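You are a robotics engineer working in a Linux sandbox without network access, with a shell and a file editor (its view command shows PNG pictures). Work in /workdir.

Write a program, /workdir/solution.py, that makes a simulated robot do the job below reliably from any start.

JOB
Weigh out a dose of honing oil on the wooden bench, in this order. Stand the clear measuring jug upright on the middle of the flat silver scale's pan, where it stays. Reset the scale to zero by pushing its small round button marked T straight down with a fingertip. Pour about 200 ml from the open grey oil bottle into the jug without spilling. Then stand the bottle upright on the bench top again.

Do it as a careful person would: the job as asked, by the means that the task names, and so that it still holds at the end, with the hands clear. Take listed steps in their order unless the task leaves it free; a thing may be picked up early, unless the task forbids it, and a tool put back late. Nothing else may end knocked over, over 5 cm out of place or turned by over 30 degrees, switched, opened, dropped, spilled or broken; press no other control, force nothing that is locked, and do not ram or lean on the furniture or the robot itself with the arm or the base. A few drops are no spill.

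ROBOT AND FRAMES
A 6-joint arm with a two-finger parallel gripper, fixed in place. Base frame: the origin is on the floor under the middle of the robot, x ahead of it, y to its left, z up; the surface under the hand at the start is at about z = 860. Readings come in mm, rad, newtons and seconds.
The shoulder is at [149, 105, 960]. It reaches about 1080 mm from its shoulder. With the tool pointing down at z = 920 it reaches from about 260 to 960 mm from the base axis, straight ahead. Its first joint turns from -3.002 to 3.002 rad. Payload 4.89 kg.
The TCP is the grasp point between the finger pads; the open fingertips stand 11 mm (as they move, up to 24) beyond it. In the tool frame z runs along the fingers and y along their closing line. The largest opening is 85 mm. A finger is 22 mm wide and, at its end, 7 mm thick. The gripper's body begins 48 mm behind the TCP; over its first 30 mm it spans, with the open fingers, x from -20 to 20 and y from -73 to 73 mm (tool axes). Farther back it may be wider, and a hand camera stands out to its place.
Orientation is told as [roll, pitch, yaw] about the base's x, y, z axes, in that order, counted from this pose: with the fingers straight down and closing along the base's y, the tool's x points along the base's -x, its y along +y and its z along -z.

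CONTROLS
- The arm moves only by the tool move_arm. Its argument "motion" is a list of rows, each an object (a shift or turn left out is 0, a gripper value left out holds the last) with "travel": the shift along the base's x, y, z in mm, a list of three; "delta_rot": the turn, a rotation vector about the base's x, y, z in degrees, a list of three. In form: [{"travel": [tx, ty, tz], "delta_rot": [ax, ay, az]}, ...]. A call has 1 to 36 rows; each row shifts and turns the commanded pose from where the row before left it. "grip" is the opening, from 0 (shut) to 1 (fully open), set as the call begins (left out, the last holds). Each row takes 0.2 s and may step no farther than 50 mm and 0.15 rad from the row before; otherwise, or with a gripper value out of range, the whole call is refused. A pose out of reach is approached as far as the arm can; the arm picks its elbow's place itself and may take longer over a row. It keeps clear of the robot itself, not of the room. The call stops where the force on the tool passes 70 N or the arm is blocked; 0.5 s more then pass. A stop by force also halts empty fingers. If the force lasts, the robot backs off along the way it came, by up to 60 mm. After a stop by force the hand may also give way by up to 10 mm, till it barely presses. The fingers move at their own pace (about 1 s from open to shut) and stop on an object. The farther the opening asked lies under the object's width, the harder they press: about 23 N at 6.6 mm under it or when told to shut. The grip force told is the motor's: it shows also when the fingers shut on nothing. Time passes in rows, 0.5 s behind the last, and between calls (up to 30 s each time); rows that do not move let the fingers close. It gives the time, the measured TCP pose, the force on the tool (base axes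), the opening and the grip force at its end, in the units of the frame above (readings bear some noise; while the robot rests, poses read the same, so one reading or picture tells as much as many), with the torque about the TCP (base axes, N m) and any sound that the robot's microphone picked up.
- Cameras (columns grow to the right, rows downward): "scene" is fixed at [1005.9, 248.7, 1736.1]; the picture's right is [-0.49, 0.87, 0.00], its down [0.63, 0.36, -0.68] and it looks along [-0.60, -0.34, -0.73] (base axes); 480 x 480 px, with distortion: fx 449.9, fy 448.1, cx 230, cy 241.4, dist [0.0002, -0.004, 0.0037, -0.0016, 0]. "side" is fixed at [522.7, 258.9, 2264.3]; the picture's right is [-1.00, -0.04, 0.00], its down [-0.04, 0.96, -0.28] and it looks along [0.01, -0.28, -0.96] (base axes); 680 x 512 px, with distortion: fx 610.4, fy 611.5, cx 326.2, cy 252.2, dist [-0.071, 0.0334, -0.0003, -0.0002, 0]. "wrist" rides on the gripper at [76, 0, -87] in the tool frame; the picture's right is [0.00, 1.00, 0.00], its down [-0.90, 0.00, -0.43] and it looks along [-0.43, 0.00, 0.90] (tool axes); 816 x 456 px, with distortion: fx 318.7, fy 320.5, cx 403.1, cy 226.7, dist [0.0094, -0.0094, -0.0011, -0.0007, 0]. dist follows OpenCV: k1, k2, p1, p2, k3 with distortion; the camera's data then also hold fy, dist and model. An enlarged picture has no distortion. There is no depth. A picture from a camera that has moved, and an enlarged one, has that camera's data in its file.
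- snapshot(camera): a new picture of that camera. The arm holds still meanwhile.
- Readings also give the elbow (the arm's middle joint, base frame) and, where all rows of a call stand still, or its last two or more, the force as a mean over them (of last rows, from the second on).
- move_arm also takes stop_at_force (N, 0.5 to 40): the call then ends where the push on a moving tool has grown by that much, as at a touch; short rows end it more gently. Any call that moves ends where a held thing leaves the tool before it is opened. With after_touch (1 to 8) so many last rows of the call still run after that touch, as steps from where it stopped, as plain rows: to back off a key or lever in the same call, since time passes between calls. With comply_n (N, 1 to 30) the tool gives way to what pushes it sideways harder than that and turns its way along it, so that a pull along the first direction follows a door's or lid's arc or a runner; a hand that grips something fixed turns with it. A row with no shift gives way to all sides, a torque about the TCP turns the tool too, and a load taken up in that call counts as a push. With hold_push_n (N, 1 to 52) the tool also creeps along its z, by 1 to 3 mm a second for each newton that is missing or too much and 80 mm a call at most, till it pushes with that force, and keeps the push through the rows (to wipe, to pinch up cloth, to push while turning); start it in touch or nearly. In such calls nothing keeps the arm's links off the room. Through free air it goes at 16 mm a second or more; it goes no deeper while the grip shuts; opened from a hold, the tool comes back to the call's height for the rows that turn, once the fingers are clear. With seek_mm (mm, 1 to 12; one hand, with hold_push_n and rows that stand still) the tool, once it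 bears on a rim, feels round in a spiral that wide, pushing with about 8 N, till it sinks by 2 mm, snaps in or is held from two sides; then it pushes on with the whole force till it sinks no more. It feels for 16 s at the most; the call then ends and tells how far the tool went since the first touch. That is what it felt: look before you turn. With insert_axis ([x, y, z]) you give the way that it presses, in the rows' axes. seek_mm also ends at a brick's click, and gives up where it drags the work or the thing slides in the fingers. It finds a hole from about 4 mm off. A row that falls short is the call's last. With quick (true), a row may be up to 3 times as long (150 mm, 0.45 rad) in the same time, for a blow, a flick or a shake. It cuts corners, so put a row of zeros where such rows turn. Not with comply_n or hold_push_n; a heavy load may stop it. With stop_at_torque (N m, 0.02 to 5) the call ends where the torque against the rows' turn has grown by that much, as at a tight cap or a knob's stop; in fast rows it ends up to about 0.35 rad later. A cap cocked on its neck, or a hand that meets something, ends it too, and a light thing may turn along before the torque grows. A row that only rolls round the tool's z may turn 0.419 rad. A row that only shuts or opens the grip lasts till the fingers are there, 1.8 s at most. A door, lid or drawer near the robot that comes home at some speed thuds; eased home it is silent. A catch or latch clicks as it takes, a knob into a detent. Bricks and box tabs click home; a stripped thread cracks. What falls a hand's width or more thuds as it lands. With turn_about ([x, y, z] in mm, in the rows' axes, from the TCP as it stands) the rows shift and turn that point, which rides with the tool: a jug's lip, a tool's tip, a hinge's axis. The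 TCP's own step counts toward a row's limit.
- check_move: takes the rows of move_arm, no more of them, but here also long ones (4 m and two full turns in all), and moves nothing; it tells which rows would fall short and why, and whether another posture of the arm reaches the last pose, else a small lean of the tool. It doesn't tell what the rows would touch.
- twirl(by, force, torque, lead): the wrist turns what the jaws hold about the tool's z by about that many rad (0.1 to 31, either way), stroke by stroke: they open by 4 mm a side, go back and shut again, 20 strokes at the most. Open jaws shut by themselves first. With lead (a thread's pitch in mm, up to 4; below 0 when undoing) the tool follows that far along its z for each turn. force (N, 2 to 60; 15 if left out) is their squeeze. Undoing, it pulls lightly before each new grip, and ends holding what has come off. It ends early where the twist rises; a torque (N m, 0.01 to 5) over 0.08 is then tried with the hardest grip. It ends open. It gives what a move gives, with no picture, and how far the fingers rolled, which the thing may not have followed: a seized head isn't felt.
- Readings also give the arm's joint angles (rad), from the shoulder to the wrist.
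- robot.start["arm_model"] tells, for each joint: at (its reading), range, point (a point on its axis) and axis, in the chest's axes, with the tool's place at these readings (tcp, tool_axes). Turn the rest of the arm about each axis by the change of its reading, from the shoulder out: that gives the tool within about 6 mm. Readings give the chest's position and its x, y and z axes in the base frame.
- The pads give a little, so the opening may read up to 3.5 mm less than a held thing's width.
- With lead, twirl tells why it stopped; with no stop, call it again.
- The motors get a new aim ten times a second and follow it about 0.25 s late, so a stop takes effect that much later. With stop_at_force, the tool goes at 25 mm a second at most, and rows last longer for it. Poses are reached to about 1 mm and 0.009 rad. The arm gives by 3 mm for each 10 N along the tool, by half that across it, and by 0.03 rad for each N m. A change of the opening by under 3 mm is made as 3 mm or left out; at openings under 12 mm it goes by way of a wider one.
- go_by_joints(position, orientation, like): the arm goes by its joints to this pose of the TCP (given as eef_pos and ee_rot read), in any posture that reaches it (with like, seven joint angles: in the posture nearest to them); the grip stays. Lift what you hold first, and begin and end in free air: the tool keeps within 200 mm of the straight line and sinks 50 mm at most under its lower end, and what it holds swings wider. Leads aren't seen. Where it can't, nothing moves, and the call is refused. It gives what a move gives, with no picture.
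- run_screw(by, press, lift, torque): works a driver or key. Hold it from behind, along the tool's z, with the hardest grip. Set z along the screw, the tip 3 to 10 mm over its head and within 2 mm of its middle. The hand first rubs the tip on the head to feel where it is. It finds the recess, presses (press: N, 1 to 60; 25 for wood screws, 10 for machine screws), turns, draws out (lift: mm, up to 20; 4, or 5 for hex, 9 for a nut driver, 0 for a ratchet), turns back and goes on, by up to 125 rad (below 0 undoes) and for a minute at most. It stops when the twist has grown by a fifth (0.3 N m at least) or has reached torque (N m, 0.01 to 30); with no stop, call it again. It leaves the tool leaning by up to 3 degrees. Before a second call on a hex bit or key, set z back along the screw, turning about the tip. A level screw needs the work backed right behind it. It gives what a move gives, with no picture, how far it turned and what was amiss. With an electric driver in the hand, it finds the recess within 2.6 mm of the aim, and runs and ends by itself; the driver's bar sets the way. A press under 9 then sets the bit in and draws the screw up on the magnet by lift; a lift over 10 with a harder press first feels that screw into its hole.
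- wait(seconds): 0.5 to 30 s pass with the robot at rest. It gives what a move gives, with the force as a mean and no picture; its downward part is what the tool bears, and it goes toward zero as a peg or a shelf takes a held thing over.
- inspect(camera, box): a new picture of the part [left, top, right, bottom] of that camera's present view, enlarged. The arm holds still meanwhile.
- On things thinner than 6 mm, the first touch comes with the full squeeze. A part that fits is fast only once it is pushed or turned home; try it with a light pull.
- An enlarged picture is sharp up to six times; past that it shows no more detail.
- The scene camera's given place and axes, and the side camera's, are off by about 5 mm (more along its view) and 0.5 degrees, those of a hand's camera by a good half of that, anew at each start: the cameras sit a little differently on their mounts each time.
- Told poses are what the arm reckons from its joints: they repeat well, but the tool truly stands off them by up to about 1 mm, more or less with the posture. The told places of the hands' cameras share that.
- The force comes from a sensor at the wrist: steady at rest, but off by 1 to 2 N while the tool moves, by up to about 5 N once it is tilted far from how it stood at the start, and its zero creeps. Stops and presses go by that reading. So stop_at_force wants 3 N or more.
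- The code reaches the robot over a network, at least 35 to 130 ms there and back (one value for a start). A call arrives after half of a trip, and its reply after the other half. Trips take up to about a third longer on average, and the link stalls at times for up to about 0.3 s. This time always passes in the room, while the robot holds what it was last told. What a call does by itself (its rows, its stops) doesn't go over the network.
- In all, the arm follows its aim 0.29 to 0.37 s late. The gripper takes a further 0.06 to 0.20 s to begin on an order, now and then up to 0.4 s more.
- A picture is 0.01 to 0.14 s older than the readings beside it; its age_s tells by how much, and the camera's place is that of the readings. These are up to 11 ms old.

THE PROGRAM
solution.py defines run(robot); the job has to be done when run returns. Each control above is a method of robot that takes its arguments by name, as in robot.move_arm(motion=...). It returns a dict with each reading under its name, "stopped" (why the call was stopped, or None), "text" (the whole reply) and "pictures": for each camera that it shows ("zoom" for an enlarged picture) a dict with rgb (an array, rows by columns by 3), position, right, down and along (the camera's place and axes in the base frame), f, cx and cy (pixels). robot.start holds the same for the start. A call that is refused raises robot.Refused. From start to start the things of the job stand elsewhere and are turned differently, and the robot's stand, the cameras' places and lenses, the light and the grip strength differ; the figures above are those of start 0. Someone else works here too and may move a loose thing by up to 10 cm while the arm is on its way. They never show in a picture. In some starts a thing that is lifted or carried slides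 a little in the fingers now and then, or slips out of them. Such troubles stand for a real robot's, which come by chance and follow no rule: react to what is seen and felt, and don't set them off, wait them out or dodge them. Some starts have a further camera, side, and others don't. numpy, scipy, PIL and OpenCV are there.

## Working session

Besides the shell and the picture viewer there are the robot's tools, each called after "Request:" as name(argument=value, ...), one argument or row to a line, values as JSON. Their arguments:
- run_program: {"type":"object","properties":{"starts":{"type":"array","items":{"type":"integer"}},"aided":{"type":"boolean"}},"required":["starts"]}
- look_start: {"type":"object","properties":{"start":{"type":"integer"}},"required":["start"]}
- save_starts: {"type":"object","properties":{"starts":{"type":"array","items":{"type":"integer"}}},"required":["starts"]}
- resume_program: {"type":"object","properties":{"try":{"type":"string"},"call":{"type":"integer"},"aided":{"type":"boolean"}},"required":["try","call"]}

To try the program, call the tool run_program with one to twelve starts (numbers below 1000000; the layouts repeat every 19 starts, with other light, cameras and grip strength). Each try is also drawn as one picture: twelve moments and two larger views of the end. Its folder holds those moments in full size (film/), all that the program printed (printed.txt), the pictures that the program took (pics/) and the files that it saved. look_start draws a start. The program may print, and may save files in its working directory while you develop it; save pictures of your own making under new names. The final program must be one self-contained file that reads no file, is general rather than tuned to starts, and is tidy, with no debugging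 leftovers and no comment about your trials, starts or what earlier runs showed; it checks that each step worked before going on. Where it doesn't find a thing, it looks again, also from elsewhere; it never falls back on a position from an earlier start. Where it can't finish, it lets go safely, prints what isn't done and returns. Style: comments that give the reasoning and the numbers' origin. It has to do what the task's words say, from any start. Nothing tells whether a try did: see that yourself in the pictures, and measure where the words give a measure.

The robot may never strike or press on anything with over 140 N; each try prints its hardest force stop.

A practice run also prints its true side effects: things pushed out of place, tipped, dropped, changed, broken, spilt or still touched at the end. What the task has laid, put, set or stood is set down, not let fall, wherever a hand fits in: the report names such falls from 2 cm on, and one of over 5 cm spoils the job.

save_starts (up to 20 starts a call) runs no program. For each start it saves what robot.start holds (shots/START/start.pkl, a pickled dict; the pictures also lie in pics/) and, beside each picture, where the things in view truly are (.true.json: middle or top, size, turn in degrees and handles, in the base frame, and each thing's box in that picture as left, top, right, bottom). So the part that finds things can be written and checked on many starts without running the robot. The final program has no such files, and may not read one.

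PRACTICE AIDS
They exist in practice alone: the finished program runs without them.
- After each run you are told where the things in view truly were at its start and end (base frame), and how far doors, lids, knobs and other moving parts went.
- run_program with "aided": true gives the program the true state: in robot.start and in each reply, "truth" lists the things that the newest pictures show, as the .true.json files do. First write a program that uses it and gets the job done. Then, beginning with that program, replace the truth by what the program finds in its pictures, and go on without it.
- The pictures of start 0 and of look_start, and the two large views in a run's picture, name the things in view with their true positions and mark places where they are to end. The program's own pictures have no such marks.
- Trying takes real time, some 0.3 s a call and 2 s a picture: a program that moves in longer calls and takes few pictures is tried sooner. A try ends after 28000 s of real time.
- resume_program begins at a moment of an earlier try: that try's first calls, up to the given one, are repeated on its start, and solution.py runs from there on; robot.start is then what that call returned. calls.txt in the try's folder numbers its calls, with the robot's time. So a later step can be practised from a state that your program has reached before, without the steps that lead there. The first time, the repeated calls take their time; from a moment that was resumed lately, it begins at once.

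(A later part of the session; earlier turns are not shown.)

```bash
cd /workdir && cat src/a_head.py src/c_read.py src/f_sight.py
```

```text
"""Weigh out 200 ml of honing oil: jug onto the scale, tare, pour, bottle back on the bench.

Lengths are in mm and angles in degrees, in the robot's base frame, unless a name says otherwise.
The pose of a thing that stands upright is (x, y, heading).
"""
import collections
import contextlib
import functools
import itertools

import cv2
import numpy as np
from scipy.ndimage import median_filter
from scipy.spatial.distance import cdist
from scipy.spatial.transform import Rotation

# ------------------------------------------------------------------------------------------------
# The things. Their sizes are measured from pictures; their places are found anew in every run.
# ------------------------------------------------------------------------------------------------
BENCH = 860.0                  # height of the bench top

# Jug: origin on its axis, heading along the handle, the spout opposite.
JUG_HEIGHT = 145.0
JUG_RIM, JUG_FOOT, JUG_FLOOR, JUG_SPOUT, JUG_HANDLE = 58.0, 50.0, 47.5, 69.5, 102.0   # radii
DENSITY = 0.91                 # of the oil in g a ml, by the jug's marks and the scale

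# Scale: origin in the middle of the pan, heading away from the reader of the display.
PAN = BENCH + 18.0
PLATE_BACK, PLATE_FRONT, PLATE_SIDE, PLATE_CORNER = 91.0, -125.0, 84.0, 20.0
BUTTON, BUTTON_RADIUS = np.array([-104.0, -55.0, 3.0]), 9.0
DISPLAY, DISPLAY_HALF = np.array([-103.5, 0.0, 0.0]), (12.0, 30.0)

# Bottle: origin in the middle of its foot, heading along the wide side. Each line of the profile
# is a height, the half width, the half thickness and the exponent of that superellipse.
BOTTLE_PROFILE = np.array([[0, 56, 27, 4], [5, 58, 29, 4], [145, 58, 29, 4], [152, 56, 28, 4],
                           [160, 50, 26, 3.7], [170, 40, 23.5, 3.3], [180, 29, 21, 2.8],
                           [190, 19.5, 18, 2.3], [197, 17, 17, 2], [223, 17, 17, 2]])
MOUTH_RADIUS = 17.0
MOUTH_SEEN = 210.0             # height of the dark opening as the camera sees it
LIP = 223.0                    # height of the edge that the oil runs over

UP = np.array([0.0, 0.0, 1.0])


class Failed(Exception):
    """The job can't be carried on."""


# ------------------------------------------------------------------------------------------------
# Geometry
# ------------------------------------------------------------------------------------------------
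def turn(axis, degrees):
    return Rotation.from_rotvec(np.radians(degrees) * np.asarray(axis, float)).as_matrix()


def turn_y(degrees):
    return turn([0, 1, 0], degrees)


def turn_z(degrees):
    return turn(UP, degrees)


def toward(degrees):
    """The level unit vector(s) of that heading."""
    a = np.radians(degrees)
    return np.stack([np.cos(a), np.sin(a), np.zeros_like(a)], -1)


def bearing(vector):
    return np.degrees(np.arctan2(vector[1], vector[0]))


def wrap(degrees, period=360.0):
    return (degrees + period / 2) % period - period / 2


def at(pose, z):
    return np.array([pose[0], pose[1], z])


def apart(a, b):
    """Level distance of two poses or points."""
    return float(np.hypot(a[0] - b[0], a[1] - b[1]))


def placed(points, poses, z):
    """Points of a thing's own frame in the base frame, for one pose or an array of poses."""
    points, poses = np.asarray(points, float), np.asarray(poses, float)
    poses = poses.reshape(poses.shape[:-1] + (1,) * (points.ndim - 1) + (3,))
    origin = poses * [1, 1, 0] + z * UP
    return (origin + points[..., :1] * toward(poses[..., 2])
            + points[..., 1:2] * toward(poses[..., 2] + 90) + points[..., 2:] * UP)


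def circle(radius, z=0.0, count=36):
    return radius * toward(np.arange(count) * 360.0 / count) + z * UP


def superellipse(a, b, power, z, count=48):
    ray = circle(1.0, 0.0, count)
    reach = (abs(ray[:, 0] / a) ** power + abs(ray[:, 1] / b) ** power) ** (-1 / power)
    return ray * reach[:, None] + z * UP


def bottle_ring(z, count=48):
    a, b, power = (np.interp(z, BOTTLE_PROFILE[:, 0], BOTTLE_PROFILE[:, k]) for k in (1, 2, 3))
    return superellipse(a, b, power, z, count)


def jug_floor(grams):
    """The edge of the jug's floor, or of the oil that hides it. The wall slopes by 1 in 18."""
    depth = 1000 * grams / DENSITY / (np.pi * JUG_FLOOR ** 2)
    return circle(JUG_FLOOR + depth / 18, 4.0 + depth)


def evenly(loop, count):
    """Evenly spaced points on a closed line."""
    loop = np.vstack([loop, loop[:1]])
    length = np.r_[0, np.cumsum(np.linalg.norm(np.diff(loop, axis=0), axis=1))]
    marks = np.linspace(0, length[-1], count, endpoint=False)
    return np.stack([np.interp(marks, length, loop[:, k]) for k in range(3)], -1)


def rounded_box(x0, x1, y0, y1, corner, count=80):
    """Points, counterclockwise, on a level rectangle with rounded corners."""
    hubs = np.array([(x1 - corner, y1 - corner, 0), (x0 + corner, y1 - corner, 0),
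                     (x0 + corner, y0 + corner, 0), (x1 - corner, y0 + corner, 0)])
    return evenly(np.vstack([hub + corner * toward(90 * k + np.linspace(0, 90, 8))
                             for k, hub in enumerate(hubs)]), count)


def outward(loop):
    """Unit normals of a level, counterclockwise loop of points."""
    normal = np.cross(np.roll(loop, -1, 0) - np.roll(loop, 1, 0), UP)
    return normal / np.linalg.norm(normal, axis=1, keepdims=True)


# The spout is a bulge of the rim, about 15 degrees wide to either side.
RIM_LINE = np.array([(JUG_RIM + (JUG_SPOUT - JUG_RIM) * np.exp(-((a - 180) / 15) ** 2)) * toward(a)
                     for a in np.arange(0.0, 360.0, 4.0)]) + JUG_HEIGHT * UP
PLATE_LINE = rounded_box(PLATE_FRONT, PLATE_BACK, -PLATE_SIDE, PLATE_SIDE, PLATE_CORNER)
DISPLAY_LINE = DISPLAY + rounded_box(-DISPLAY_HALF[0], DISPLAY_HALF[0],
                                     -DISPLAY_HALF[1], DISPLAY_HALF[1], 1.0, 32)
BOTTLE_SKIN = np.vstack([bottle_ring(z) for z in np.linspace(0, LIP, 45)])


# ------------------------------------------------------------------------------------------------
# Reading the scale
# ------------------------------------------------------------------------------------------------
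# The display's type, traced from an enlarged picture: 0 to 9 and g, each 8 cells wide.
TYPE = """
..+##+....+##....+###+...+###+......##+..#####+...+##+..+######..++##+...++##+..........
.##++#+..+###....##++##.+##++##....+##+..##++++..+#++#+.+######..##++##..##++#+.........
+#+..##.++.##...+#+..##.+++..##...+#+#+.+#+......#+..++......#+.+#+..##.+#+..##..++++++.
+#+..+#....##........##......##...#++#+.+#++++..+#+.+.......+#...##..##.+#+..+#++##++##+
+#+..+#+...##.......##+....##+...+#.+#+.+#####+.+#####+....+#+...+####+.+#+..##++#+..##+
+#+..+#+...##......##+.....+##+.+#+.+#+..++..##++##..##....##....##++#+..######+##...+#+
+#+..+#....##.....##+........##+##+++##+.....+#++#+..+#+..+#+...+#+..+#+..++.+#+##...+#+
.#+..##....##....##+....+#+..+#++######++++..+#++#+..+#+..+#+...+#+..+#+.+...##.+#+..##+
.##++#+..++##++.+##++++.+##++##.....+#+.+##++##..##++##...##....+##++##..##++#+.+##++##+
..+##+..+######++######..+####+.....+#+..+###+....+##+....##.....+####+..+###+...+##++#+
.................................................................................+...+#+
................................................................................+##++##.
.................................................................................++##+..
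"""
GLYPHS = np.hsplit(np.float32([['.+#'.index(cell) for cell in row] for row in TYPE.split()]), 11)
# The text is centred. By its number of digits: a digit's width. Three are set narrower, to fit.
DIGIT_WIDTHS = {1: 12.0, 2: 12.0, 3: 11.1}
UNIT_WIDTH = 1.6               # of the space and the g together, in digits
PIXEL = 0.4                    # mm, in the flattened picture of the display
PLAY = 9.0                     # the text is sought this far round its expected place


def read_display(view, scale):
    """The grams that the display shows, or None if they can't be made out."""
    down, right = np.mgrid[-12 - PLAY:12 + PLAY:PIXEL, -30 - PLAY:30 + PLAY:PIXEL]
    points = placed(DISPLAY - np.stack([down, right, 0 * down], -1), scale, PAN)
    light = np.exp(view.sample(points)[..., LIGHT])
    # Ink is what is darker than its surroundings; this undoes shade and sheen.
    paper = cv2.morphologyEx(np.nan_to_num(light), cv2.MORPH_CLOSE, np.ones((15, 15), np.uint8))
    ink = cv2.GaussianBlur(np.float32(np.nan_to_num(1 - light / (paper + 1e-3))), (0, 0), 1.0)
    span = int(2 * PLAY / PIXEL)
    readings = []
    for count, width in DIGIT_WIDTHS.items():
        size = round(width / PIXEL), round(width / PIXEL * 13 / 8)
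        # How like each glyph each place is, from -1 to 1.
        likeness = np.array([cv2.matchTemplate(ink, cv2.resize(glyph, size), cv2.TM_CCOEFF_NORMED)
                             for glyph in GLYPHS])
        top = (likeness.shape[1] - span) // 2
        starts = np.r_[np.arange(count), count + 0.55] - (count + UNIT_WIDTH) / 2
        lefts = np.rint((30 + starts * width) / PIXEL).astype(int)
        *digits, unit = (likeness[:, top:top + span, left:left + span] for left in lefts)
        best = np.array([slot[:10].max(0) for slot in digits] + [unit[10]])
        # A glyph that is there scores about 0.9, a blank under 0.5: each true one adds to the sum.
        total = (best - 0.6).sum(0)
        row, column = np.unravel_index(total.argmax(), total.shape)
        grams = int(''.join(str(slot[:10, row, column].argmax()) for slot in digits))
        readings.append((total.max(), best[:, row, column].min(), grams))
    _, worst, grams = max(readings)
    return grams if worst > 0.7 else None


# ------------------------------------------------------------------------------------------------
# Finding things
# ------------------------------------------------------------------------------------------------
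# Sweeps of the survey, as (x, z, yaw) of the hand and its places along y. The later ones, from
# elsewhere, are for what the first doesn't show.
SWEEPS = [((480, 1300, 0), (-420, -130, 160)),
          ((570, 1240, 0), (280, 20, -240, -450)),
          ((430, 1260, -40), (-520, -260, 20, 280))]
# For a close look at each thing: the height to aim at, the camera's distance, the radius to
# enlarge, and the least evidence of a true fit (midway between true fits and the best false ones).
LOOKS = {'scale': (PAN, 420.0, 150.0, 0.26),
         'jug': (BENCH + JUG_HEIGHT, 280.0, 125.0, 0.18),
         'bottle': (BENCH + 170.0, 310.0, 110.0, 0.29)}


class Sight:
    """Finds the three things with the hand camera, and keeps a chart of the bare bench."""

    def __init__(self, robot, arm):
        self.robot, self.arm = robot, arm
        self.lens = robot.start['pictures']['wrist']
        self.mount = np.linalg.inv(arm.tool) @ camera_frame(self.lens)
        self.offset = np.zeros(3)        # the error of the camera's mount, in the tool's axes
        self.chart = Chart(250.0, 1050.0, -820.0, 600.0)
        self.free = np.zeros(self.chart.points.shape[:2], bool)
        self.wood = None
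        self.views = []                  # those of the latest survey
        self.poses = {}
        self.floor = jug_floor(0)
        self.least_floor = 0.26          # the jug's floor gives 0.31 or more, all else 0.21 at most

    def view(self, picture):
        return View(picture, self.arm.tool[:3, :3] @ self.offset)

    def wide(self):
        view = self.view(self.robot.snapshot(camera='wrist')['pictures']['wrist'])
        if self.wood is not None:
            self.free |= is_wood(self.chart.flatten(view, BENCH), self.wood)
        return view

    def enlarged(self, target, radius):
        """An enlarged view of the level disc round the target."""
        corners = Camera(self.lens, self.arm.tool @ self.mount).pixel(target + circle(radius))
        size = np.array(self.lens['rgb'].shape[1::-1])
        low, high = np.clip(corners.min(0), 0, size - 40), np.clip(corners.max(0), 40, size)
        box = [int(pixel) for pixel in (*low, *high)]
        return self.view(self.robot.inspect(camera='wrist', box=box)['pictures']['zoom'])

    def survey(self, sweep):
        (x, z, yaw), places = SWEEPS[sweep]
        if abs(self.arm.tool[1, 3] - places[-1]) < abs(self.arm.tool[1, 3] - places[0]):
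            places = places[::-1]
        self.views = []
        for y in places:
            self.arm.travel(frame(turn_z(yaw) @ DOWNWARD, [x, y, z]), grip=1.0)
            self.views.append(self.wide())
        if self.wood is None:
            self.wood = wood_colour(self.views)
            for view in self.views:
                self.free |= is_wood(self.chart.flatten(view, BENCH), self.wood)

    def fit(self, name, view, guess):
        if name == 'scale':
            return fit_scale(view, guess)
        if name == 'bottle':
            return fit_bottle(view, guess)
        return fit_jug(view, guess, self.level(guess), self.floor)

    def level(self, pose):
        """The height of what a thing at this place stands on."""
        scale = self.poses['scale']
        x, y, _ = (at(pose, 0) - at(scale, 0)) @ turn_z(scale[2])
        return PAN if PLATE_FRONT < x < PLATE_BACK and abs(y) < PLATE_SIDE else BENCH

    def search(self, name, views, chart):
        """(pose, evidence) of all that might be the thing in these views, the likeliest first."""
        finder = dict(scale=scale_candidates, jug=jug_candidates, bottle=bottle_candidates)[name]
        spots = finder(views, chart, self.wood)
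        if name == 'jug':        # being clear, it shows the wood that it stands on
            spots = [s for s in spots if self.chart.read(self.free, s + circle(35.0)).mean() > 0.6]
            spots.append(pan_candidate(views, self.poses['scale'], self.floor))
        fits = [max((self.fit(name, view, spot) for view in views), key=lambda fit: fit[1])
                for spot in spots]
        return sorted(fits, key=lambda fit: -fit[1])

    def look_at(self, name, guess, yaws=(0, -40, 40)):
        """Looks from above at the guess, and follows the thing if it stands a little way off.
        Gives its pose, or None if it isn't there."""
        height, distance, radius, enough = LOOKS[name]
        for _ in range(3):
            middle = at(guess, height) - (25 * toward(guess[2]) if name == 'scale' else 0)
            tool = next(viewpoints(middle, distance, yaws), None)
            if tool is None:
                return None
            self.arm.travel(tool, grip=1.0)
            wide = self.wide()
            pose, evidence = self.fit(name, self.enlarged(middle, radius), guess)
            if evidence > enough:
                return pose
            fits = self.search(name, [wide], Chart.around(guess, 260.0))
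            if not fits or fits[0][1] < 0.7 * enough or apart(fits[0][0], guess) < 5:
                return None
            guess = fits[0][0]
        return None

    def locate(self, name):
        """The thing's present pose: where it was last seen, else where a survey suggests."""
        pose = self.look_at(name, self.poses[name]) if name in self.poses else None
        for sweep in range(len(SWEEPS)):
            if pose is None:
                if sweep or name in self.poses or not self.views:
                    self.survey(sweep)
                guesses = self.search(name, self.views, self.chart)[:2]
                looks = (self.look_at(name, guess) for guess, _ in guesses)
                pose = next((found for found in looks if found is not None), None)
        if pose is None:
            raise Failed(f'the {name} is not to be seen standing on the bench')
        self.poses[name] = pose
        return pose

    def calibrate(self):
        """The camera sits some mm off its told place. Along the fingers, that shows in the size of
        the scale. Across them, the error turns with the hand, so it shows as the difference
        between two looks from opposite sides."""
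        first, first_axes = self.locate('scale'), self.arm.tool[:3, :3]
        picture = self.enlarged(at(first, PAN), 160.0).picture
        fits = {depth: fit_scale(View(picture, depth * first_axes[:, 2]), first)
                for depth in np.arange(-18.0, 18.1, 1.5)}
        self.offset[2] = max(fits, key=lambda depth: fits[depth][1])
        first = self.poses['scale'] = fits[self.offset[2]][0]
        second = self.look_at('scale', first, yaws=(-160, -130, -100))
        if second is not None and apart(first, second) < 20:
            lever = (self.arm.tool[:3, :3] - first_axes)[:2, :2]
            self.offset[:2] = np.linalg.solve(lever, (first - second)[:2])
            self.poses['scale'] = first + at(first_axes[:2, :2] @ self.offset[:2], 0)

    def still_there(self, name):
        """A last check from close by, since someone may have moved the thing meanwhile. So near,
        only a part of it is in view, and the evidence is weaker."""
        pose, view = self.poses[name], self.wide()
        found, evidence = self.fit(name, view, pose) if name == 'jug' else fit_mouth(view, pose)
        return evidence > (0.15 if name == 'jug' else 0.18) and apart(found, pose) < 14

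    def jug_under_bottle(self):
        """A check before the oil runs, when the bottle hides all of the jug but its floor. Each
        alarm lowers the bar, so that a dull view can't hold up the job for good."""
        poses = self.poses['jug'] + np.vstack([circle(r) for r in (1, 3, 5, 7, 9, 11)])
        if loop_evidence(self.wide(), self.floor, poses, PAN, 2.5).max() > self.least_floor:
            return True
        self.least_floor *= 0.8
        return False

    def display(self):
        """The grams shown, as read from where the hand is; None if they can't be read."""
        scale = self.poses['scale']
        return read_display(self.enlarged(placed(DISPLAY, scale, PAN), 50.0), scale)

    def weigh(self):
        """The grams shown, as read from above."""
        self.locate('scale')
        for yaws in ((), (40, 20), (-40, -20)):
            if not yaws or self.look_at('scale', self.poses['scale'], yaws) is not None:
                grams = self.display()
                if grams is not None:
                    return grams
        raise Failed("the scale's display can't be read")
```

```bash
cd /workdir && cat src/b_see.py
```

```text
# ------------------------------------------------------------------------------------------------
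# Seeing
# ------------------------------------------------------------------------------------------------
LIGHT, WARM, GREEN = range(3)
# Colours are taken as logarithms, so that a difference is a ratio, whatever the brightness.
# WARM (red against blue) sets wood apart from all grey things, and stains don't change it.
CHANNELS = np.array([[1 / 3, 1 / 3, 1 / 3], [1, 0, -1], [-0.5, 1, -0.5]], np.float32)
PLAIN, FAINT = 0.3, 0.12       # typical steps in colour at the edges of solid and clear things


class Camera:
    """A camera's lens, from the data of a picture, and its frame (right, down, along, place)."""

    def __init__(self, picture, pose):
        self.picture = picture
        self.eye, self.axes = pose[:3, 3], pose[:3, :3].T

    def pixel(self, points):
        local = (np.asarray(points, float) - self.eye) @ self.axes.T
        depth = np.maximum(local[..., 2], 1e-3)
        x, y = np.clip(local[..., 0] / depth, -2, 2), np.clip(local[..., 1] / depth, -2, 2)
        k1, k2, p1, p2, k3 = self.picture.get('dist', np.zeros(5))
        r2 = x * x + y * y
        k = 1 + r2 * (k1 + r2 * (k2 + r2 * k3))
        x, y = (x * k + 2 * p1 * x * y + p2 * (r2 + 2 * x * x),
                y * k + 2 * p2 * x * y + p1 * (r2 + 2 * y * y))
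        f = self.picture['f']
        return np.stack([self.picture['cx'] + f * x,
                         self.picture['cy'] + self.picture.get('fy', f) * y], -1)


def camera_frame(picture):
    axes = np.array([picture['right'], picture['down'], picture['along']], float).T
    return frame(axes, picture['position'])


class View(Camera):
    """A picture with its camera, whose told place is put right by `correction`."""

    def __init__(self, picture, correction=0.0):
        super().__init__(picture, shifted(camera_frame(picture), correction))
        rgb = cv2.GaussianBlur(np.float32(picture['rgb']), (0, 0), 0.8)
        self.colours = np.log(rgb + 4) @ CHANNELS.T      # the 4 keeps the grain of black small

    def sample(self, points):
        """The colours that show at these points of the room; NaN outside the picture."""
        pixels = np.float32(self.pixel(points))
        table = pixels.reshape(-1, pixels.shape[-2], 2)
        seen = cv2.remap(self.colours, table, None, cv2.INTER_LINEAR, borderValue=(np.nan,) * 3)
        return seen.reshape(pixels.shape[:-1] + (3,))


class Chart:
    """A level grid over the bench, onto which pictures are flattened."""
    STEP = 2.0

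    def __init__(self, x0, x1, y0, y1):
        self.corner = np.array([x0, y0])
        x, y = np.meshgrid(np.arange(x0, x1, self.STEP), np.arange(y0, y1, self.STEP))
        self.points = np.stack([x, y, np.zeros_like(x)], -1)

    @classmethod
    def around(cls, pose, reach):
        return cls(pose[0] - reach, pose[0] + reach, pose[1] - reach, pose[1] + reach)

    def flatten(self, view, z):
        return view.sample(self.points + z * UP)

    def mean_at(self, image, offsets):
        """For every cell, the mean of the image at these offsets from it."""
        cells = np.rint(np.reshape(offsets, (-1, 3))[:, :2] / self.STEP).astype(int)
        half = abs(cells).max()
        kernel = np.zeros((2 * half + 1,) * 2, np.float32)
        np.add.at(kernel, (half + cells[:, 1], half + cells[:, 0]), 1 / len(cells))
        return cv2.filter2D(np.float32(image), -1, kernel, borderType=cv2.BORDER_CONSTANT)

    def read(self, image, points):
        cells = np.rint((np.asarray(points)[..., :2] - self.corner) / self.STEP).astype(int)
        return image[np.clip(cells[..., 1], 0, image.shape[0] - 1),
                     np.clip(cells[..., 0], 0, image.shape[1] - 1)]

    def peaks(self, votes, count, spacing=40.0):
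        """The places of the highest votes, best first."""
        votes, found = votes.copy(), []
        for _ in range(count):
            spot = self.points[np.unravel_index(votes.argmax(), votes.shape)]
            found.append(spot)
            votes[np.linalg.norm(self.points - spot, axis=-1) < spacing] = -np.inf
        return found


def wood_colour(views):
    """The bench fills most of a survey picture, so it is the median of all brownish pixels."""
    colours = np.vstack([view.colours[::4, ::4].reshape(-1, 3) for view in views])
    brown = (colours[:, WARM] > 0.22) & (colours[:, WARM] < 0.9) & (abs(colours[:, GREEN]) < 0.25)
    if brown.mean() < 0.05:
        raise Failed('the wooden bench is not in view')
    return np.median(colours[brown], axis=0)


def warmth(colours, wood):
    """1 on bare wood, 0.6 to 0.9 on wood behind the clear jug, under 0.5 on grey things."""
    return np.nan_to_num(colours[..., WARM] / wood[WARM])


def is_wood(colours, wood):
    """Wood, bare or behind the jug. Red things are too warm, the bottle's brown label too dark."""
    warm = warmth(colours, wood)
    mask = ((warm > 0.58) & (warm < 1.5) & (abs(colours[..., GREEN] - wood[GREEN]) < 0.1)
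            & (colours[..., LIGHT] > wood[LIGHT] - 0.55))
    return cv2.morphologyEx(np.uint8(mask), cv2.MORPH_OPEN, np.ones((3, 3), np.uint8)) > 0


def saturate(size, typical):
    """Evidence from 0 to 1, so that no single glint can outvote a whole outline."""
    size = np.nan_to_num(size)
    return size / (size + typical)


def colour_step(view, line, normals, poses, z, gap):
    """The change of colour across a line of a thing whose foot is at z, for each of its poses."""
    return (view.sample(placed(line + gap * normals, poses, z))
            - view.sample(placed(line - gap * normals, poses, z)))


def edge_evidence(view, line, normals, poses, z, gap, typical=PLAIN):
    """How well steps in colour follow the line. Steps in hue count more: shade has none."""
    step = colour_step(view, line, normals, poses, z, gap)
    return saturate(np.linalg.norm(step * [1, 2, 4], axis=-1), typical).mean(-1)


def refine(evidence, pose, stages):
    """Grid search round a pose. A stage is (shift, turn, gap); the evidence takes the gap, which
    is the width over which it feels for an edge."""
    for shift, swing, gap in stages:
        ticks = np.linspace(-1, 1, 7)
        grid = np.array(list(itertools.product(ticks, repeat=3)))
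        poses = pose + np.unique(grid * [shift, shift, swing], axis=0)
        pose = poses[evidence(poses, gap).argmax()]
    return pose


def rated(evidence, pose):
    """The pose, and by how much it fits better than its neighbours: clutter fits anywhere."""
    neighbours = pose + np.vstack([circle(10.0, count=8), circle(16.0, count=8)])
    return pose, float(evidence(pose, 1.5) - np.median(evidence(neighbours, 1.5)))


def scale_candidates(views, chart, wood):
    """The scale is the grey patch of its size that has wood all round it."""
    bare = np.any([is_wood(chart.flatten(view, PAN), wood) for view in views], axis=0)
    inside = np.vstack([PLATE_LINE - d * outward(PLATE_LINE) for d in (6, 12, 18)])
    outside = np.vstack([PLATE_LINE + d * outward(PLATE_LINE) for d in (8, 12, 16)])
    middle = np.array([(PLATE_BACK + PLATE_FRONT) / 2, 0, 0])
    headings = np.arange(-90.0, 90.0, 5.0)
    votes = np.array([chart.mean_at(bare, (outside - middle) @ turn_z(h).T)
                      - chart.mean_at(bare, (inside - middle) @ turn_z(h).T) for h in headings])
    found = []
    for spot in chart.peaks(votes.max(0), 2, spacing=100.0):
        heading = chart.read(headings[votes.argmax(0)], spot)
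        found += [spot - middle[0] * toward(h) + h * UP for h in (heading, heading + 180)]
    return found


def panel_evidence(view, poses, gap):
    """The dark button and the greenish display, each against the silver right round it."""
    button = BUTTON + circle(BUTTON_RADIUS, count=16)
    dark = colour_step(view, button, outward(button), poses, PAN, gap)[..., LIGHT]
    green = -colour_step(view, DISPLAY_LINE, outward(DISPLAY_LINE), poses, PAN, gap)[..., GREEN]
    return (saturate(np.maximum(dark, 0), 0.3).mean(-1)
            + saturate(np.maximum(green, 0), 0.03).mean(-1)) / 2


def fit_scale(view, pose):
    def evidence(poses, gap):
        plate = edge_evidence(view, PLATE_LINE, outward(PLATE_LINE), poses, PAN, gap)
        return (plate + panel_evidence(view, poses, gap)) / 2
    stages = ((12.0, 6.0, 5.0), (6.0, 3.0, 3.0), (2.4, 1.2, 2.0), (0.9, 0.6, 1.5))
    return rated(evidence, refine(evidence, pose, stages))


def jug_candidates(views, chart, wood):
    """Over wood the jug's rim is a thin greyish ring, and its floor a greyish disc."""
    votes = 0
    for view in views:
        warm = np.clip(warmth(chart.flatten(view, BENCH + JUG_HEIGHT), wood), 0.45, 1.1)
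        thin = cv2.morphologyEx(np.float32(warm), cv2.MORPH_BLACKHAT, np.ones((5, 5), np.uint8))
        rim = chart.mean_at(np.minimum(thin / 0.15, 1), circle(JUG_RIM, count=180))
        warm = warmth(chart.flatten(view, BENCH), wood)
        floor = chart.mean_at((warm > 0.45) & (warm < 0.9), [circle(r) for r in (15, 25, 35, 42)])
        votes = votes + rim * (0.3 + floor)
    return chart.peaks(votes, 3)


def line_evidence(view, line, poses, z, gap):
    """Like edge_evidence, for a thin line: it differs from both of its sides in the same sense."""
    inner, middle, outer = (view.sample(placed(line + d * outward(line), poses, z))
                            for d in (-1.5 * gap, 0, 1.5 * gap))
    a, b = middle - inner, middle - outer
    ridge = np.where(a * b > 0, np.minimum(abs(a), abs(b)), 0)
    return saturate(np.linalg.norm(ridge * [1, 2, 0], axis=-1), 0.08).mean(-1)


def loop_evidence(view, loop, poses, z, gap):
    """For the clear jug's faint edges: the colour changes across a loop but not along it, whereas
    in clutter it does both."""
    across, along = (edge_evidence(view, loop, sense, poses, z, gap, FAINT)
                     for sense in (outward(loop), np.cross(UP, outward(loop))))
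    return across - along


def pan_candidate(views, scale, floor):
    """Grey on silver, the jug shows only by its edges: the place on the plate where they fit."""
    grid = itertools.product(range(-96, 73, 3), range(-66, 67, 3), [0])
    spots = placed(list(grid), scale, 0.0)
    votes = sum(loop_evidence(view, loop, spots, PAN, 2.5)
                for view in views for loop in (floor, circle(JUG_RIM, JUG_HEIGHT)))
    return spots[votes.argmax()]


def fit_jug(view, spot, z, floor):
    """From above: the two circles give the place, spout and handle the heading. z is the foot."""
    sides = np.array([[x, y, JUG_HEIGHT - 7] for y in (-10, 10) for x in range(62, 88, 4)], float)

    def round_parts(poses, gap, rim=circle(JUG_RIM, JUG_HEIGHT, 90)):
        # Over wood the rim shows as a grey line, over the silver pan as the edge of a shade.
        return (0.3 * line_evidence(view, rim, poses, z, gap)
                + 0.3 * loop_evidence(view, rim, poses, z, gap)
                + 0.4 * loop_evidence(view, floor, poses, z, 1.5 * gap))

    def whole(poses, gap):
        handle = edge_evidence(view, sides, np.sign(sides) * [0, 1, 0], poses, z, 1.5 * gap, FAINT)
        return round_parts(poses, gap, RIM_LINE) + 0.15 * handle

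    pose = refine(round_parts, at(spot, 0.0), ((12.0, 0.0, 3.0), (4.5, 0.0, 2.0), (1.5, 0.0, 1.5)))
    poses = np.array([at(pose, heading) for heading in np.arange(0.0, 360.0, 3.0)])
    return rated(whole, refine(whole, poses[whole(poses, 2.0).argmax()], [(1.5, 3.0, 1.5)]))


def bottle_candidates(views, chart, wood):
    """A place where no view sees wood through an upright column, with a grey top and with bare
    bench round it; all the more so if the dark disc of the mouth shows."""
    core = [circle(r, count=12) for r in (8, 16, 24)]
    solid, grey, mouth = 1.0, [], 0.0
    for view in views:
        layers = [chart.flatten(view, BENCH + z) for z in (20, 60, 100, 140, 170)]
        solid = solid * chart.mean_at(~np.any([is_wood(c, wood) for c in layers], axis=0), core)
        top = layers[-1]
        grey.append(chart.mean_at((abs(warmth(top, wood)) < 0.5) & (abs(top[..., GREEN]) < 0.08)
                                  & (top[..., LIGHT] > wood[LIGHT] - 0.8), core))
        light = chart.flatten(view, BENCH + MOUTH_SEEN)[..., LIGHT] - wood[LIGHT]
        light = np.clip(np.nan_to_num(light, nan=-2), -1.2, -0.5)
        sides = [chart.mean_at(light, [r * toward(a + np.arange(0, 45, 9)) for r in (20, 23)])
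                 for a in range(0, 360, 45)]
        inside = chart.mean_at(light, [circle(r) for r in (3, 7, 10, 13)])
        mouth = mouth + np.maximum(np.sort(sides, axis=0)[1:5].mean(0) - inside, 0) ** 2
    bare = np.any([is_wood(chart.flatten(view, BENCH), wood) for view in views], axis=0)
    clear = chart.mean_at(bare, [circle(r) for r in (70, 80)])
    return (chart.peaks(solid ** 2 * np.max(grey, axis=0) * clear ** 2 * (0.1 + mouth), 2)
            + chart.peaks(solid * clear * mouth, 2))


def bottle_outline(view, pose):
    """The line on the bottle's body, in its own frame, that this view sees as its outline."""
    body = BOTTLE_SKIN[BOTTLE_SKIN[:, 2] < 190]      # the body is convex up to the neck
    hull = cv2.convexHull(np.float32(view.pixel(placed(body, pose, BENCH))), returnPoints=False)
    line = evenly(body[hull.ravel()], 72)
    eye = (view.eye - at(pose, BENCH)) @ turn_z(pose[2])
    normals = np.cross(np.roll(line, -1, 0) - np.roll(line, 1, 0), line - eye)
    return line, normals / np.linalg.norm(normals, axis=1, keepdims=True)


def mouth_evidence(view, poses, gap):
    mouth = circle(MOUTH_RADIUS, MOUTH_SEEN)
    return edge_evidence(view, mouth, outward(mouth), poses, BENCH, gap)


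def fit_mouth(view, spot):
    evidence = functools.partial(mouth_evidence, view)
    return rated(evidence, refine(evidence, spot, ((12.0, 0.0, 4.0), (3.0, 0.0, 2.0))))


def fit_bottle(view, spot):
    """The mouth gives the place, the outline of the body the heading."""
    def evidence_near(pose):
        line, normals = bottle_outline(view, pose)
        return lambda poses, gap: (mouth_evidence(view, poses, gap)
                                   + edge_evidence(view, line, normals, poses, BENCH, gap)) / 2

    mouth, _ = fit_mouth(view, spot)
    poses = [at(mouth, heading) for heading in np.arange(0.0, 180.0, 5.0)]
    pose = max(poses, key=lambda p: evidence_near(p)(p, 4.0))
    for stage in ((4.5, 6.0, 3.0), (1.8, 2.4, 2.0), (0.9, 1.2, 1.5)):
        pose = refine(evidence_near(pose), pose, [stage])
    return rated(evidence_near(pose), pose)


# The shoulder of the bottle held for pouring, as the hand camera sees it from some 60 mm: pairs of
# a place down the picture and the half width there.
HELD_SHOULDER = np.array([[-36, 23.6], [-31, 23.4], [-22, 22.7], [-14, 22.0], [-11, 22.3],
                          [-5, 23.9], [4, 25.8], [9, 26.5], [14, 26.6], [19, 25.9]])


def fit_held(view, usual=None):
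    """Where the held bottle's shoulder is, along the camera's axes. It is taken to be in its
    usual place unless another fits clearly better: against grey, its edges can be faint."""
    down = np.linspace(*HELD_SHOULDER[[0, -1], 0], 24)
    half = np.interp(down, *HELD_SHOULDER.T)
    line = np.vstack([np.stack([side * half, down, np.full(24, 60.0)], -1) for side in (-1, 1)])

    def evidence(shifts, gap):
        left, right = (view.sample(view.eye + (line + shifts[:, None] + [d, 0, 0]) @ view.axes)
                       for d in (-gap, gap))
        return saturate(np.linalg.norm((left - right) * [1, 2, 4], axis=-1), 0.1).mean(-1)

    # The fingers keep it from moving sideways.
    sideways = np.arange(-8.0, 8.1, 0.5) if usual is None else usual[0] + np.array([-0.5, 0, 0.5])
    reach = 12 if usual is None else 24
    shifts = np.array(list(itertools.product(sideways, range(-reach, reach + 1, 2),
                                             range(-reach, reach + 1))), float)
    scores = evidence(shifts, 0.6)
    if usual is not None:
        scores += 0.08 * (np.linalg.norm(shifts - usual, axis=1) < 4)
    return shifts[scores.argmax()]
```

```bash
cd /workdir && cat src/d_arm.py src/e_plan.py; cat dev_wrapper.py
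```

```text
# ------------------------------------------------------------------------------------------------
# The arm: a model of it to check paths with, and the calls that move it
# ------------------------------------------------------------------------------------------------
DOWNWARD = np.diag([-1.0, 1.0, -1.0])     # the tool's axes at zero roll, pitch and yaw
HAND_CAMERA = np.array([76.0, 0.0, -87.0])
CAMERA_PITCH = 25.5            # the hand camera looks toward the fingers by this much
SHUT_TIPS = 23.4               # shut fingertips stand this far beyond the TCP
CRUISE = BENCH + 290.0         # with the TCP this high, the hand clears even the bottle
CLUTTER = 70.0                 # height taken for unknown things round the scale: trays and the like

# Link lengths, from robot.start['arm_model'].
SHOULDER = np.array([60.0, 0.0, 960.0])
UPPER_ARM, FOREARM, WRIST_OFFSET, WRIST_LINK, HAND_LENGTH = 425.0, 392.2, 134.2, 100.0, 242.0
# Elbow, middle and last wrist joint in rad: short of their stops, of a straight elbow or wrist,
# and of the folds at 2.76 where the arm meets itself.
JOINT_LOW, JOINT_HIGH = np.array([0.3, 0.35, -2.95]), np.array([2.66, 2.56, 2.95])
# Balls (x, y, z, radius in the tool's frame) that cover the finger links, body and camera.
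HAND_BALLS = np.array([[0, y, z, 22] for y in (-52, 52) for z in (-10, -40, -65)]
                      + [[0, 0, -z, 46] for z in (110, 150, 195, 242, 265)]
                      + [[80, 0, -100, 26]], float)


def frame(rotation, position):
    result = np.eye(4)
    result[:3, :3], result[:3, 3] = rotation, position
    return result


def shifted(pose, shift):
    return frame(pose[:3, :3], pose[:3, 3] + shift)


def standing(pose, z):
    return frame(turn_z(pose[2]), at(pose, z))


def pose_of(thing):
    return at(thing[:, 3], bearing(thing[:, 0]))


def overhead(tool):
    """The same frame, raised to cruising height if it is lower."""
    return shifted(tool, max(0.0, CRUISE - tool[2, 3]) * UP)


def change(a, b):
    """The shift and the rotation vector (degrees) that lead from one frame to another."""
    swing = Rotation.from_matrix(b[:3, :3] @ a[:3, :3].T).as_rotvec(degrees=True)
    return b[:3, 3] - a[:3, 3], swing


def nearest(way, tool):
    """The number of the way's frame that the tool is at, a degree counting as a mm."""
    return int(np.argmin([sum(map(np.linalg.norm, change(tool, other))) for other in way]))


def subdivided(path, step, swing):
    """The same path in straight steps of at most that many mm and degrees."""
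    fine = [path[0]]
    for a, b in zip(path, path[1:]):
        shift, axis = change(a, b)
        count = int(np.ceil(max(np.linalg.norm(shift) / step, np.linalg.norm(axis) / swing, 1e-6)))
        fine += [frame(turn(axis, k / count) @ a[:3, :3], a[:3, 3] + shift * k / count)
                 for k in range(1, count + 1)]
    return fine


def posture(tool):
    """Inverse kinematics, elbow up: the three joints that can run out of room and balls that
    cover hand, wrist and forearm. None if the pose is out of reach."""
    fingers = tool[:3, 2]
    centre = tool[:3, 3] - HAND_LENGTH * fingers - SHOULDER
    if np.hypot(*centre[:2]) < WRIST_OFFSET + 10:
        return None
    heading = bearing(centre) - np.degrees(np.arcsin(WRIST_OFFSET / np.hypot(*centre[:2])))
    out, side = toward(heading), toward(heading + 90)
    link = np.cross(side, fingers)
    link /= max(np.linalg.norm(link), 1e-9)
    wrist = centre + WRIST_LINK * link
    a, b = wrist @ out, wrist[2]
    cosine = (a * a + b * b - UPPER_ARM ** 2 - FOREARM ** 2) / (2 * UPPER_ARM * FOREARM)
    if abs(cosine) > 1:
        return None
    bend = np.arccos(cosine)
    lean = np.arctan2(a, b) - np.arctan2(FOREARM * np.sin(bend), UPPER_ARM + FOREARM * cosine)
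    roll = np.arctan2(np.cross(link, tool[:3, 0]) @ fingers, link @ tool[:3, 0])
    elbow = UPPER_ARM * (np.sin(lean) * out + np.cos(lean) * UP)
    cuff = wrist - WRIST_OFFSET * side
    links = ([wrist + d * link for d in (-50, 0, 20)] + [wrist - d * side for d in (60, 140)]
             + [cuff + share * (elbow - cuff) for share in (0.2, 0.4, 0.6, 0.8)])
    centres = np.vstack([HAND_BALLS[:, :3] @ tool[:3, :3].T + tool[:3, 3], links + SHOULDER])
    radii = np.r_[HAND_BALLS[:, 3], np.full(len(links), 52.0)]
    return np.array([bend, np.arccos(side @ fingers), roll]), centres, radii


def feasible(path, obstacles=None, margin=12.0, slack=0.0):
    """Whether the arm can follow the path, keeping `margin` from the obstacles' points and its
    wrist above the clutter, with `slack` rad to spare in its joints."""
    before = None
    for tool in subdivided(path, 35.0, 10.0):
        found = posture(tool)
        if found is None:
            return False
        joints, centres, radii = found
        if (joints < JOINT_LOW + slack).any() or (joints > JOINT_HIGH - slack).any():
            return False
        if before is not None and abs(joints[2] - before[2]) > 1.0:     # across the roll's stop
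            return False
        if (centres[:, 2] - radii)[radii > 30].min() < BENCH + CLUTTER:
            return False
        if obstacles is not None and (cdist(centres, obstacles).min(1) - radii).min() < margin:
            return False
        before = joints
    return True


def viewpoints(target, distance, yaws):
    """Tool frames from which the hand camera sees the target, the steepest views first. The
    fingers hide the picture's lower third, so the target is put 12 degrees above its middle."""
    for slant, yaw in itertools.product((4, 12, 20, 28, 36, -8), yaws):
        axes = turn_z(yaw) @ turn_y(CAMERA_PITCH - 12 - slant) @ DOWNWARD
        sight = np.sin(np.radians(slant)) * toward(yaw) - np.cos(np.radians(slant)) * UP
        tool = frame(axes, target - distance * sight - axes @ HAND_CAMERA)
        if tool[2, 3] >= CRUISE and feasible([tool], slack=0.1):
            yield tool


class Arm:
    def __init__(self, robot):
        self.robot = robot
        self.reading = robot.start

    @property
    def tool(self):
        axes = Rotation.from_euler('xyz', self.reading['ee_rot']).as_matrix() @ DOWNWARD
        return frame(axes, self.reading['eef_pos'])

    @property
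    def gap(self):
        return self.reading['finger_gap']

    @property
    def upward_force(self):
        return self.reading['wrist_force'][2]

    def follow(self, path, step=45.0, swing=8.0, **options):
        """Goes from here through the frames, `step` mm and `swing` degrees a row at most.
        True if it got there, False if it fell short or a force or a lost load stopped it."""
        fine = subdivided([self.tool] + list(path), step, swing)
        rows = [dict(travel=shift.tolist(), delta_rot=axis.tolist())
                for shift, axis in map(change, fine, fine[1:])]
        for first in range(0, len(rows), 36):
            last = min(first + 36, len(rows))
            self.reading = self.robot.move_arm(motion=rows[first:last], **options)
            if self.reading['stopped'] or np.linalg.norm(change(self.tool, fine[last])[0]) > 12:
                return False
        return True

    def shift(self, shift, **options):
        return self.follow([shifted(self.tool, shift)], **options)

    def grip(self, opening):
        self.reading = self.robot.move_arm(motion=[{}], grip=opening)

    def travel(self, target, **options):
        """Up to cruising height, across, and down to the target. Where the direct way would run
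        a joint into its stop, the hand passes through its plain downward attitude."""
        first, last = overhead(self.tool), overhead(target)
        middle = (first[:3, 3] + last[:3, 3]) / 2
        hub = np.array([520.0, middle[1], CRUISE + 50])
        detours = [[]] + [[frame(turn_z(yaw) @ DOWNWARD, spot)]
                          for spot in (middle, hub) for yaw in (0, -60, 60, -120)]
        detours += [[frame(turn_z(a) @ DOWNWARD, hub), frame(turn_z(b) @ DOWNWARD, hub)]
                    for a, b in ((60, -100), (-100, 60))]
        for detour in detours:
            if feasible([first, *detour, last], slack=-0.03):
                if not self.follow([first, *detour, last, target], **options):
                    raise Failed('the hand was stopped on its way')
                return
        raise Failed('there is no way for the arm to a pose that it needs')


# ------------------------------------------------------------------------------------------------
# Planning: grasps, routes for carried things, and the pour
# ------------------------------------------------------------------------------------------------
# Things are carried low, so that one that slips from the fingers lands on its foot.
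CARRY = 24.0
# Outlines from above; z is how far that part's underside lies above the foot.
JUG_PRINT = np.vstack([circle(JUG_RIM, count=24), circle(30.0, count=8),
                       [[x, y, 29.0] for x in (75, JUG_HANDLE) for y in (-10, 10)]])
BOTTLE_PRINT = evenly(bottle_ring(100.0), 28) * [1, 1, 0]
JUG_SKIN = np.vstack([RIM_LINE[::2]] + [circle(JUG_FOOT + z / 18, z, 18) for z in (30, 60, 90, 120)]
                     + [[[x, 0, z] for x in (80, JUG_HANDLE) for z in (40, 90, 135)]])

# The neck is taken from above, across the bottle's thin side, at its very top.
NECK_GRASPS = [frame(turn_z(yaw) @ DOWNWARD, (LIP - 7) * UP) for yaw in (0, 180)]
# To pour, the body is taken from its narrow side, the fingers sloping down by 20 degrees so that
# the wrist clears the bench. With the camera on top, it sees the bottle's mouth and the display.
SIDE_GRASP = frame(turn_y(-70) @ turn_z(180) @ DOWNWARD, [-16.0, 0.0, 102.0])

# The bottle tips toward a corner, this far from its heading: only so does the camera see the
# display past it.
CORNER = -43.0
POUR_DIRECTIONS = (-15, -22, -8, -30)  # from the scale's heading; the best view of it comes first
FIRST_TILT, LAST_TILT = 55.0, 96.0     # at 55 degrees, only a bottle over 93 % full would run
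CLEAR_TILT = 62.0              # below this the bottle may hide a part of the display
LIP_BEFORE_AXIS = 15.0         # the oil falls almost straight down, a little forward
RIM_CLEARANCE = 20.0           # covers the errors of sight and a small slide in the fingers


def rim_grasp(around, yaw):
    """The tool in the jug's frame, pinching the wall `around` degrees from the handle, as deep as
    the palm allows. It leans with the wall, which widens by 8.5 mm over the jug's height."""
    axes = turn(toward(around + 90), 3.35) @ turn_z(around + yaw) @ DOWNWARD
    return frame(axes, (JUG_RIM - 2.2) * toward(around) + (JUG_HEIGHT - 32) * UP)


def backed_off(tool, distance):
    return shifted(tool, -distance * tool[:3, 2])


class Ground:
    """What lies on the bench, as distances to each kind of thing, for planning routes."""

    def __init__(self, chart, free, scale, bottle, tall):
        """`free` is where wood was seen. `tall` is the outline of what can't be passed over."""
        self.chart = chart
        plate = self.distance(self.filled(placed(PLATE_LINE, scale, 0)))
        own = self.distance(self.filled(placed(BOTTLE_PRINT, bottle, 0)))
        # The bench's front edge is where the wood begins; the median skips brown things below it.
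        front = median_filter(np.where(free.any(1), free.argmax(1), free.shape[1]), 201)
        beyond = np.arange(free.shape[1]) < front[:, None]
        unknown = ~free & ~beyond & (plate > 10) & (own > 10)
        # Stains and scratches are specks; things are not.
        unknown = cv2.morphologyEx(np.uint8(unknown), cv2.MORPH_OPEN, np.ones((6, 6), np.uint8))
        self.edge = self.distance(beyond)
        self.layers = [(plate, PAN - BENCH), (self.distance(unknown), CLUTTER),
                       (self.distance(self.filled(tall)) - 15, np.inf)]
        self.clearance = np.min([self.edge] + [distance for distance, _ in self.layers], axis=0)

    def filled(self, outline):
        cells = np.int32(np.rint((outline[:, :2] - self.chart.corner) / Chart.STEP))
        mask = np.zeros(self.chart.points.shape[:2], np.uint8)
        return cv2.fillConvexPoly(mask, cv2.convexHull(cells), 1)

    @staticmethod
    def distance(mask):
        cells = cv2.distanceTransform(np.uint8(mask == 0), cv2.DIST_L2, 5)
        return np.minimum(cells, 1000) * Chart.STEP

    def room(self, outline, poses):
        """How far a thing that stands at these poses is from all else, and from the edge."""
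        return self.chart.read(self.clearance, placed(outline, poses, 0)).min(-1)

    def routes(self, outline, start, goal, lift):
        """Ways to carry a thing, as (cost, its frames), cheapest first: straight or by one corner,
        turning early, late or all along. It rides `lift` above whatever lies under it."""
        line = (goal - start) * [1, 1, 0]
        across = toward(bearing(line) + 90)
        corners = [start + line / 2] + [start + share * line + offset * across
                                        for share in (0.1, 0.5, 0.9)
                                        for offset in (-200, -130, -80, -40, 40, 80, 130, 200)]
        shares = np.linspace(0, 1, 25)
        found = []
        for corner, turning in itertools.product(corners, ((0, 1), (0, 0.4), (0.3, 0.7), (0.6, 1))):
            marks = np.array([0, apart(start, corner), apart(start, corner) + apart(corner, goal)])
            x, y = (np.interp(shares * marks[2], marks, [start[k], corner[k], goal[k]])
                    for k in (0, 1))
            poses = np.stack([x, y, np.interp(shares, turning, (start[2], goal[2]))], -1)
            steps = np.r_[0, np.linalg.norm(np.diff(poses, axis=0), axis=1)]    # a degree as a mm
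            way = np.cumsum(steps)
            points = placed(outline, poses, 0)
            # The thing fits where it stands, so the margin begins at nothing there.
            margin = np.minimum(10.0, 0.3 * way)[:, None]
            under = np.max([np.where(self.chart.read(distance, points) < margin,
                                     height - outline[:, 2], 0)
                            for distance, height in self.layers], axis=(0, 2))
            if np.isfinite(under).all():
                overhang = (self.chart.read(self.edge, points) < 5).mean(-1)
                ramps = under - 0.6 * np.maximum(abs(way - way[:, None]) - steps.max(), 0)
                heights = BENCH + lift + ramps.max(1)
                cost = steps @ (1 + under / 8 + 12 * overhang) + 3 * under.max()
                found.append((cost, poses, heights))
        # Neighbours in this order are much alike, so every third of the best will do.
        for cost, poses, heights in sorted(found, key=lambda route: route[0])[:12:3]:
            yield cost, [standing(pose, z) for pose, z in zip(poses, heights)]


class Pour:
    """The bottle's frames as it tips toward `direction`, its lip over the jug."""

    def __init__(self, jug, direction):
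        self.jug, self.direction = jug, direction
        self.lip = MOUTH_RADIUS * toward(CORNER) + LIP * UP
        self.tilts = np.linspace(FIRST_TILT, LAST_TILT, 9)
        self.heights = [self.least_height(tilt) for tilt in self.tilts]

    def attitude(self, tilt, direction):
        return turn_z(direction) @ turn_y(tilt) @ turn_z(-CORNER)

    def lip_over_jug(self, tilt, height):
        axes = self.attitude(tilt, self.direction)
        lip = at(self.jug, PAN + JUG_HEIGHT + height) - LIP_BEFORE_AXIS * toward(self.direction)
        return frame(axes, lip - axes @ self.lip)

    def least_height(self, tilt):
        """How high over the rim the lip has to be for the bottle's shoulder to clear the jug."""
        bottle = self.lip_over_jug(tilt, 0.0)
        skin = BOTTLE_SKIN @ bottle[:3, :3].T + bottle[:3, 3]
        level = cdist(skin[:, :2], placed(RIM_LINE, self.jug, 0)[:, :2]).min(1)
        near = level < RIM_CLEARANCE
        needed = np.sqrt(RIM_CLEARANCE ** 2 - level[near] ** 2) + PAN + JUG_HEIGHT - skin[near, 2]
        return max(needed.max(), 30.0)

    def at_tilt(self, tilt):
        return self.lip_over_jug(tilt, np.interp(tilt, self.tilts, self.heights))

    def tool(self, tilt):
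        return self.at_tilt(tilt) @ SIDE_GRASP

    def foot(self, heading):
        """The upright pose from which it rises: right under where its foot will be."""
        return self.at_tilt(FIRST_TILT)[:3, 3] * [1, 1, 0] + heading * UP

    def rise(self, tool):
        """The tool's frames from where it holds the bottle upright there, up to the first tilt."""
        upright, end = tool @ np.linalg.inv(SIDE_GRASP), self.at_tilt(FIRST_TILT)[:3, 3]
        swing = wrap(bearing(upright[:3, 0]) + CORNER - self.direction)
        return [frame(self.attitude(share * FIRST_TILT, self.direction + (1 - share) * swing),
                      upright[:3, 3] + share * (end - upright[:3, 3])) @ SIDE_GRASP
                for share in np.linspace(0, 1, 12)]


import sys; sys.path.insert(0,'/workdir')
import dev
def run(robot): dev.run(robot)
```

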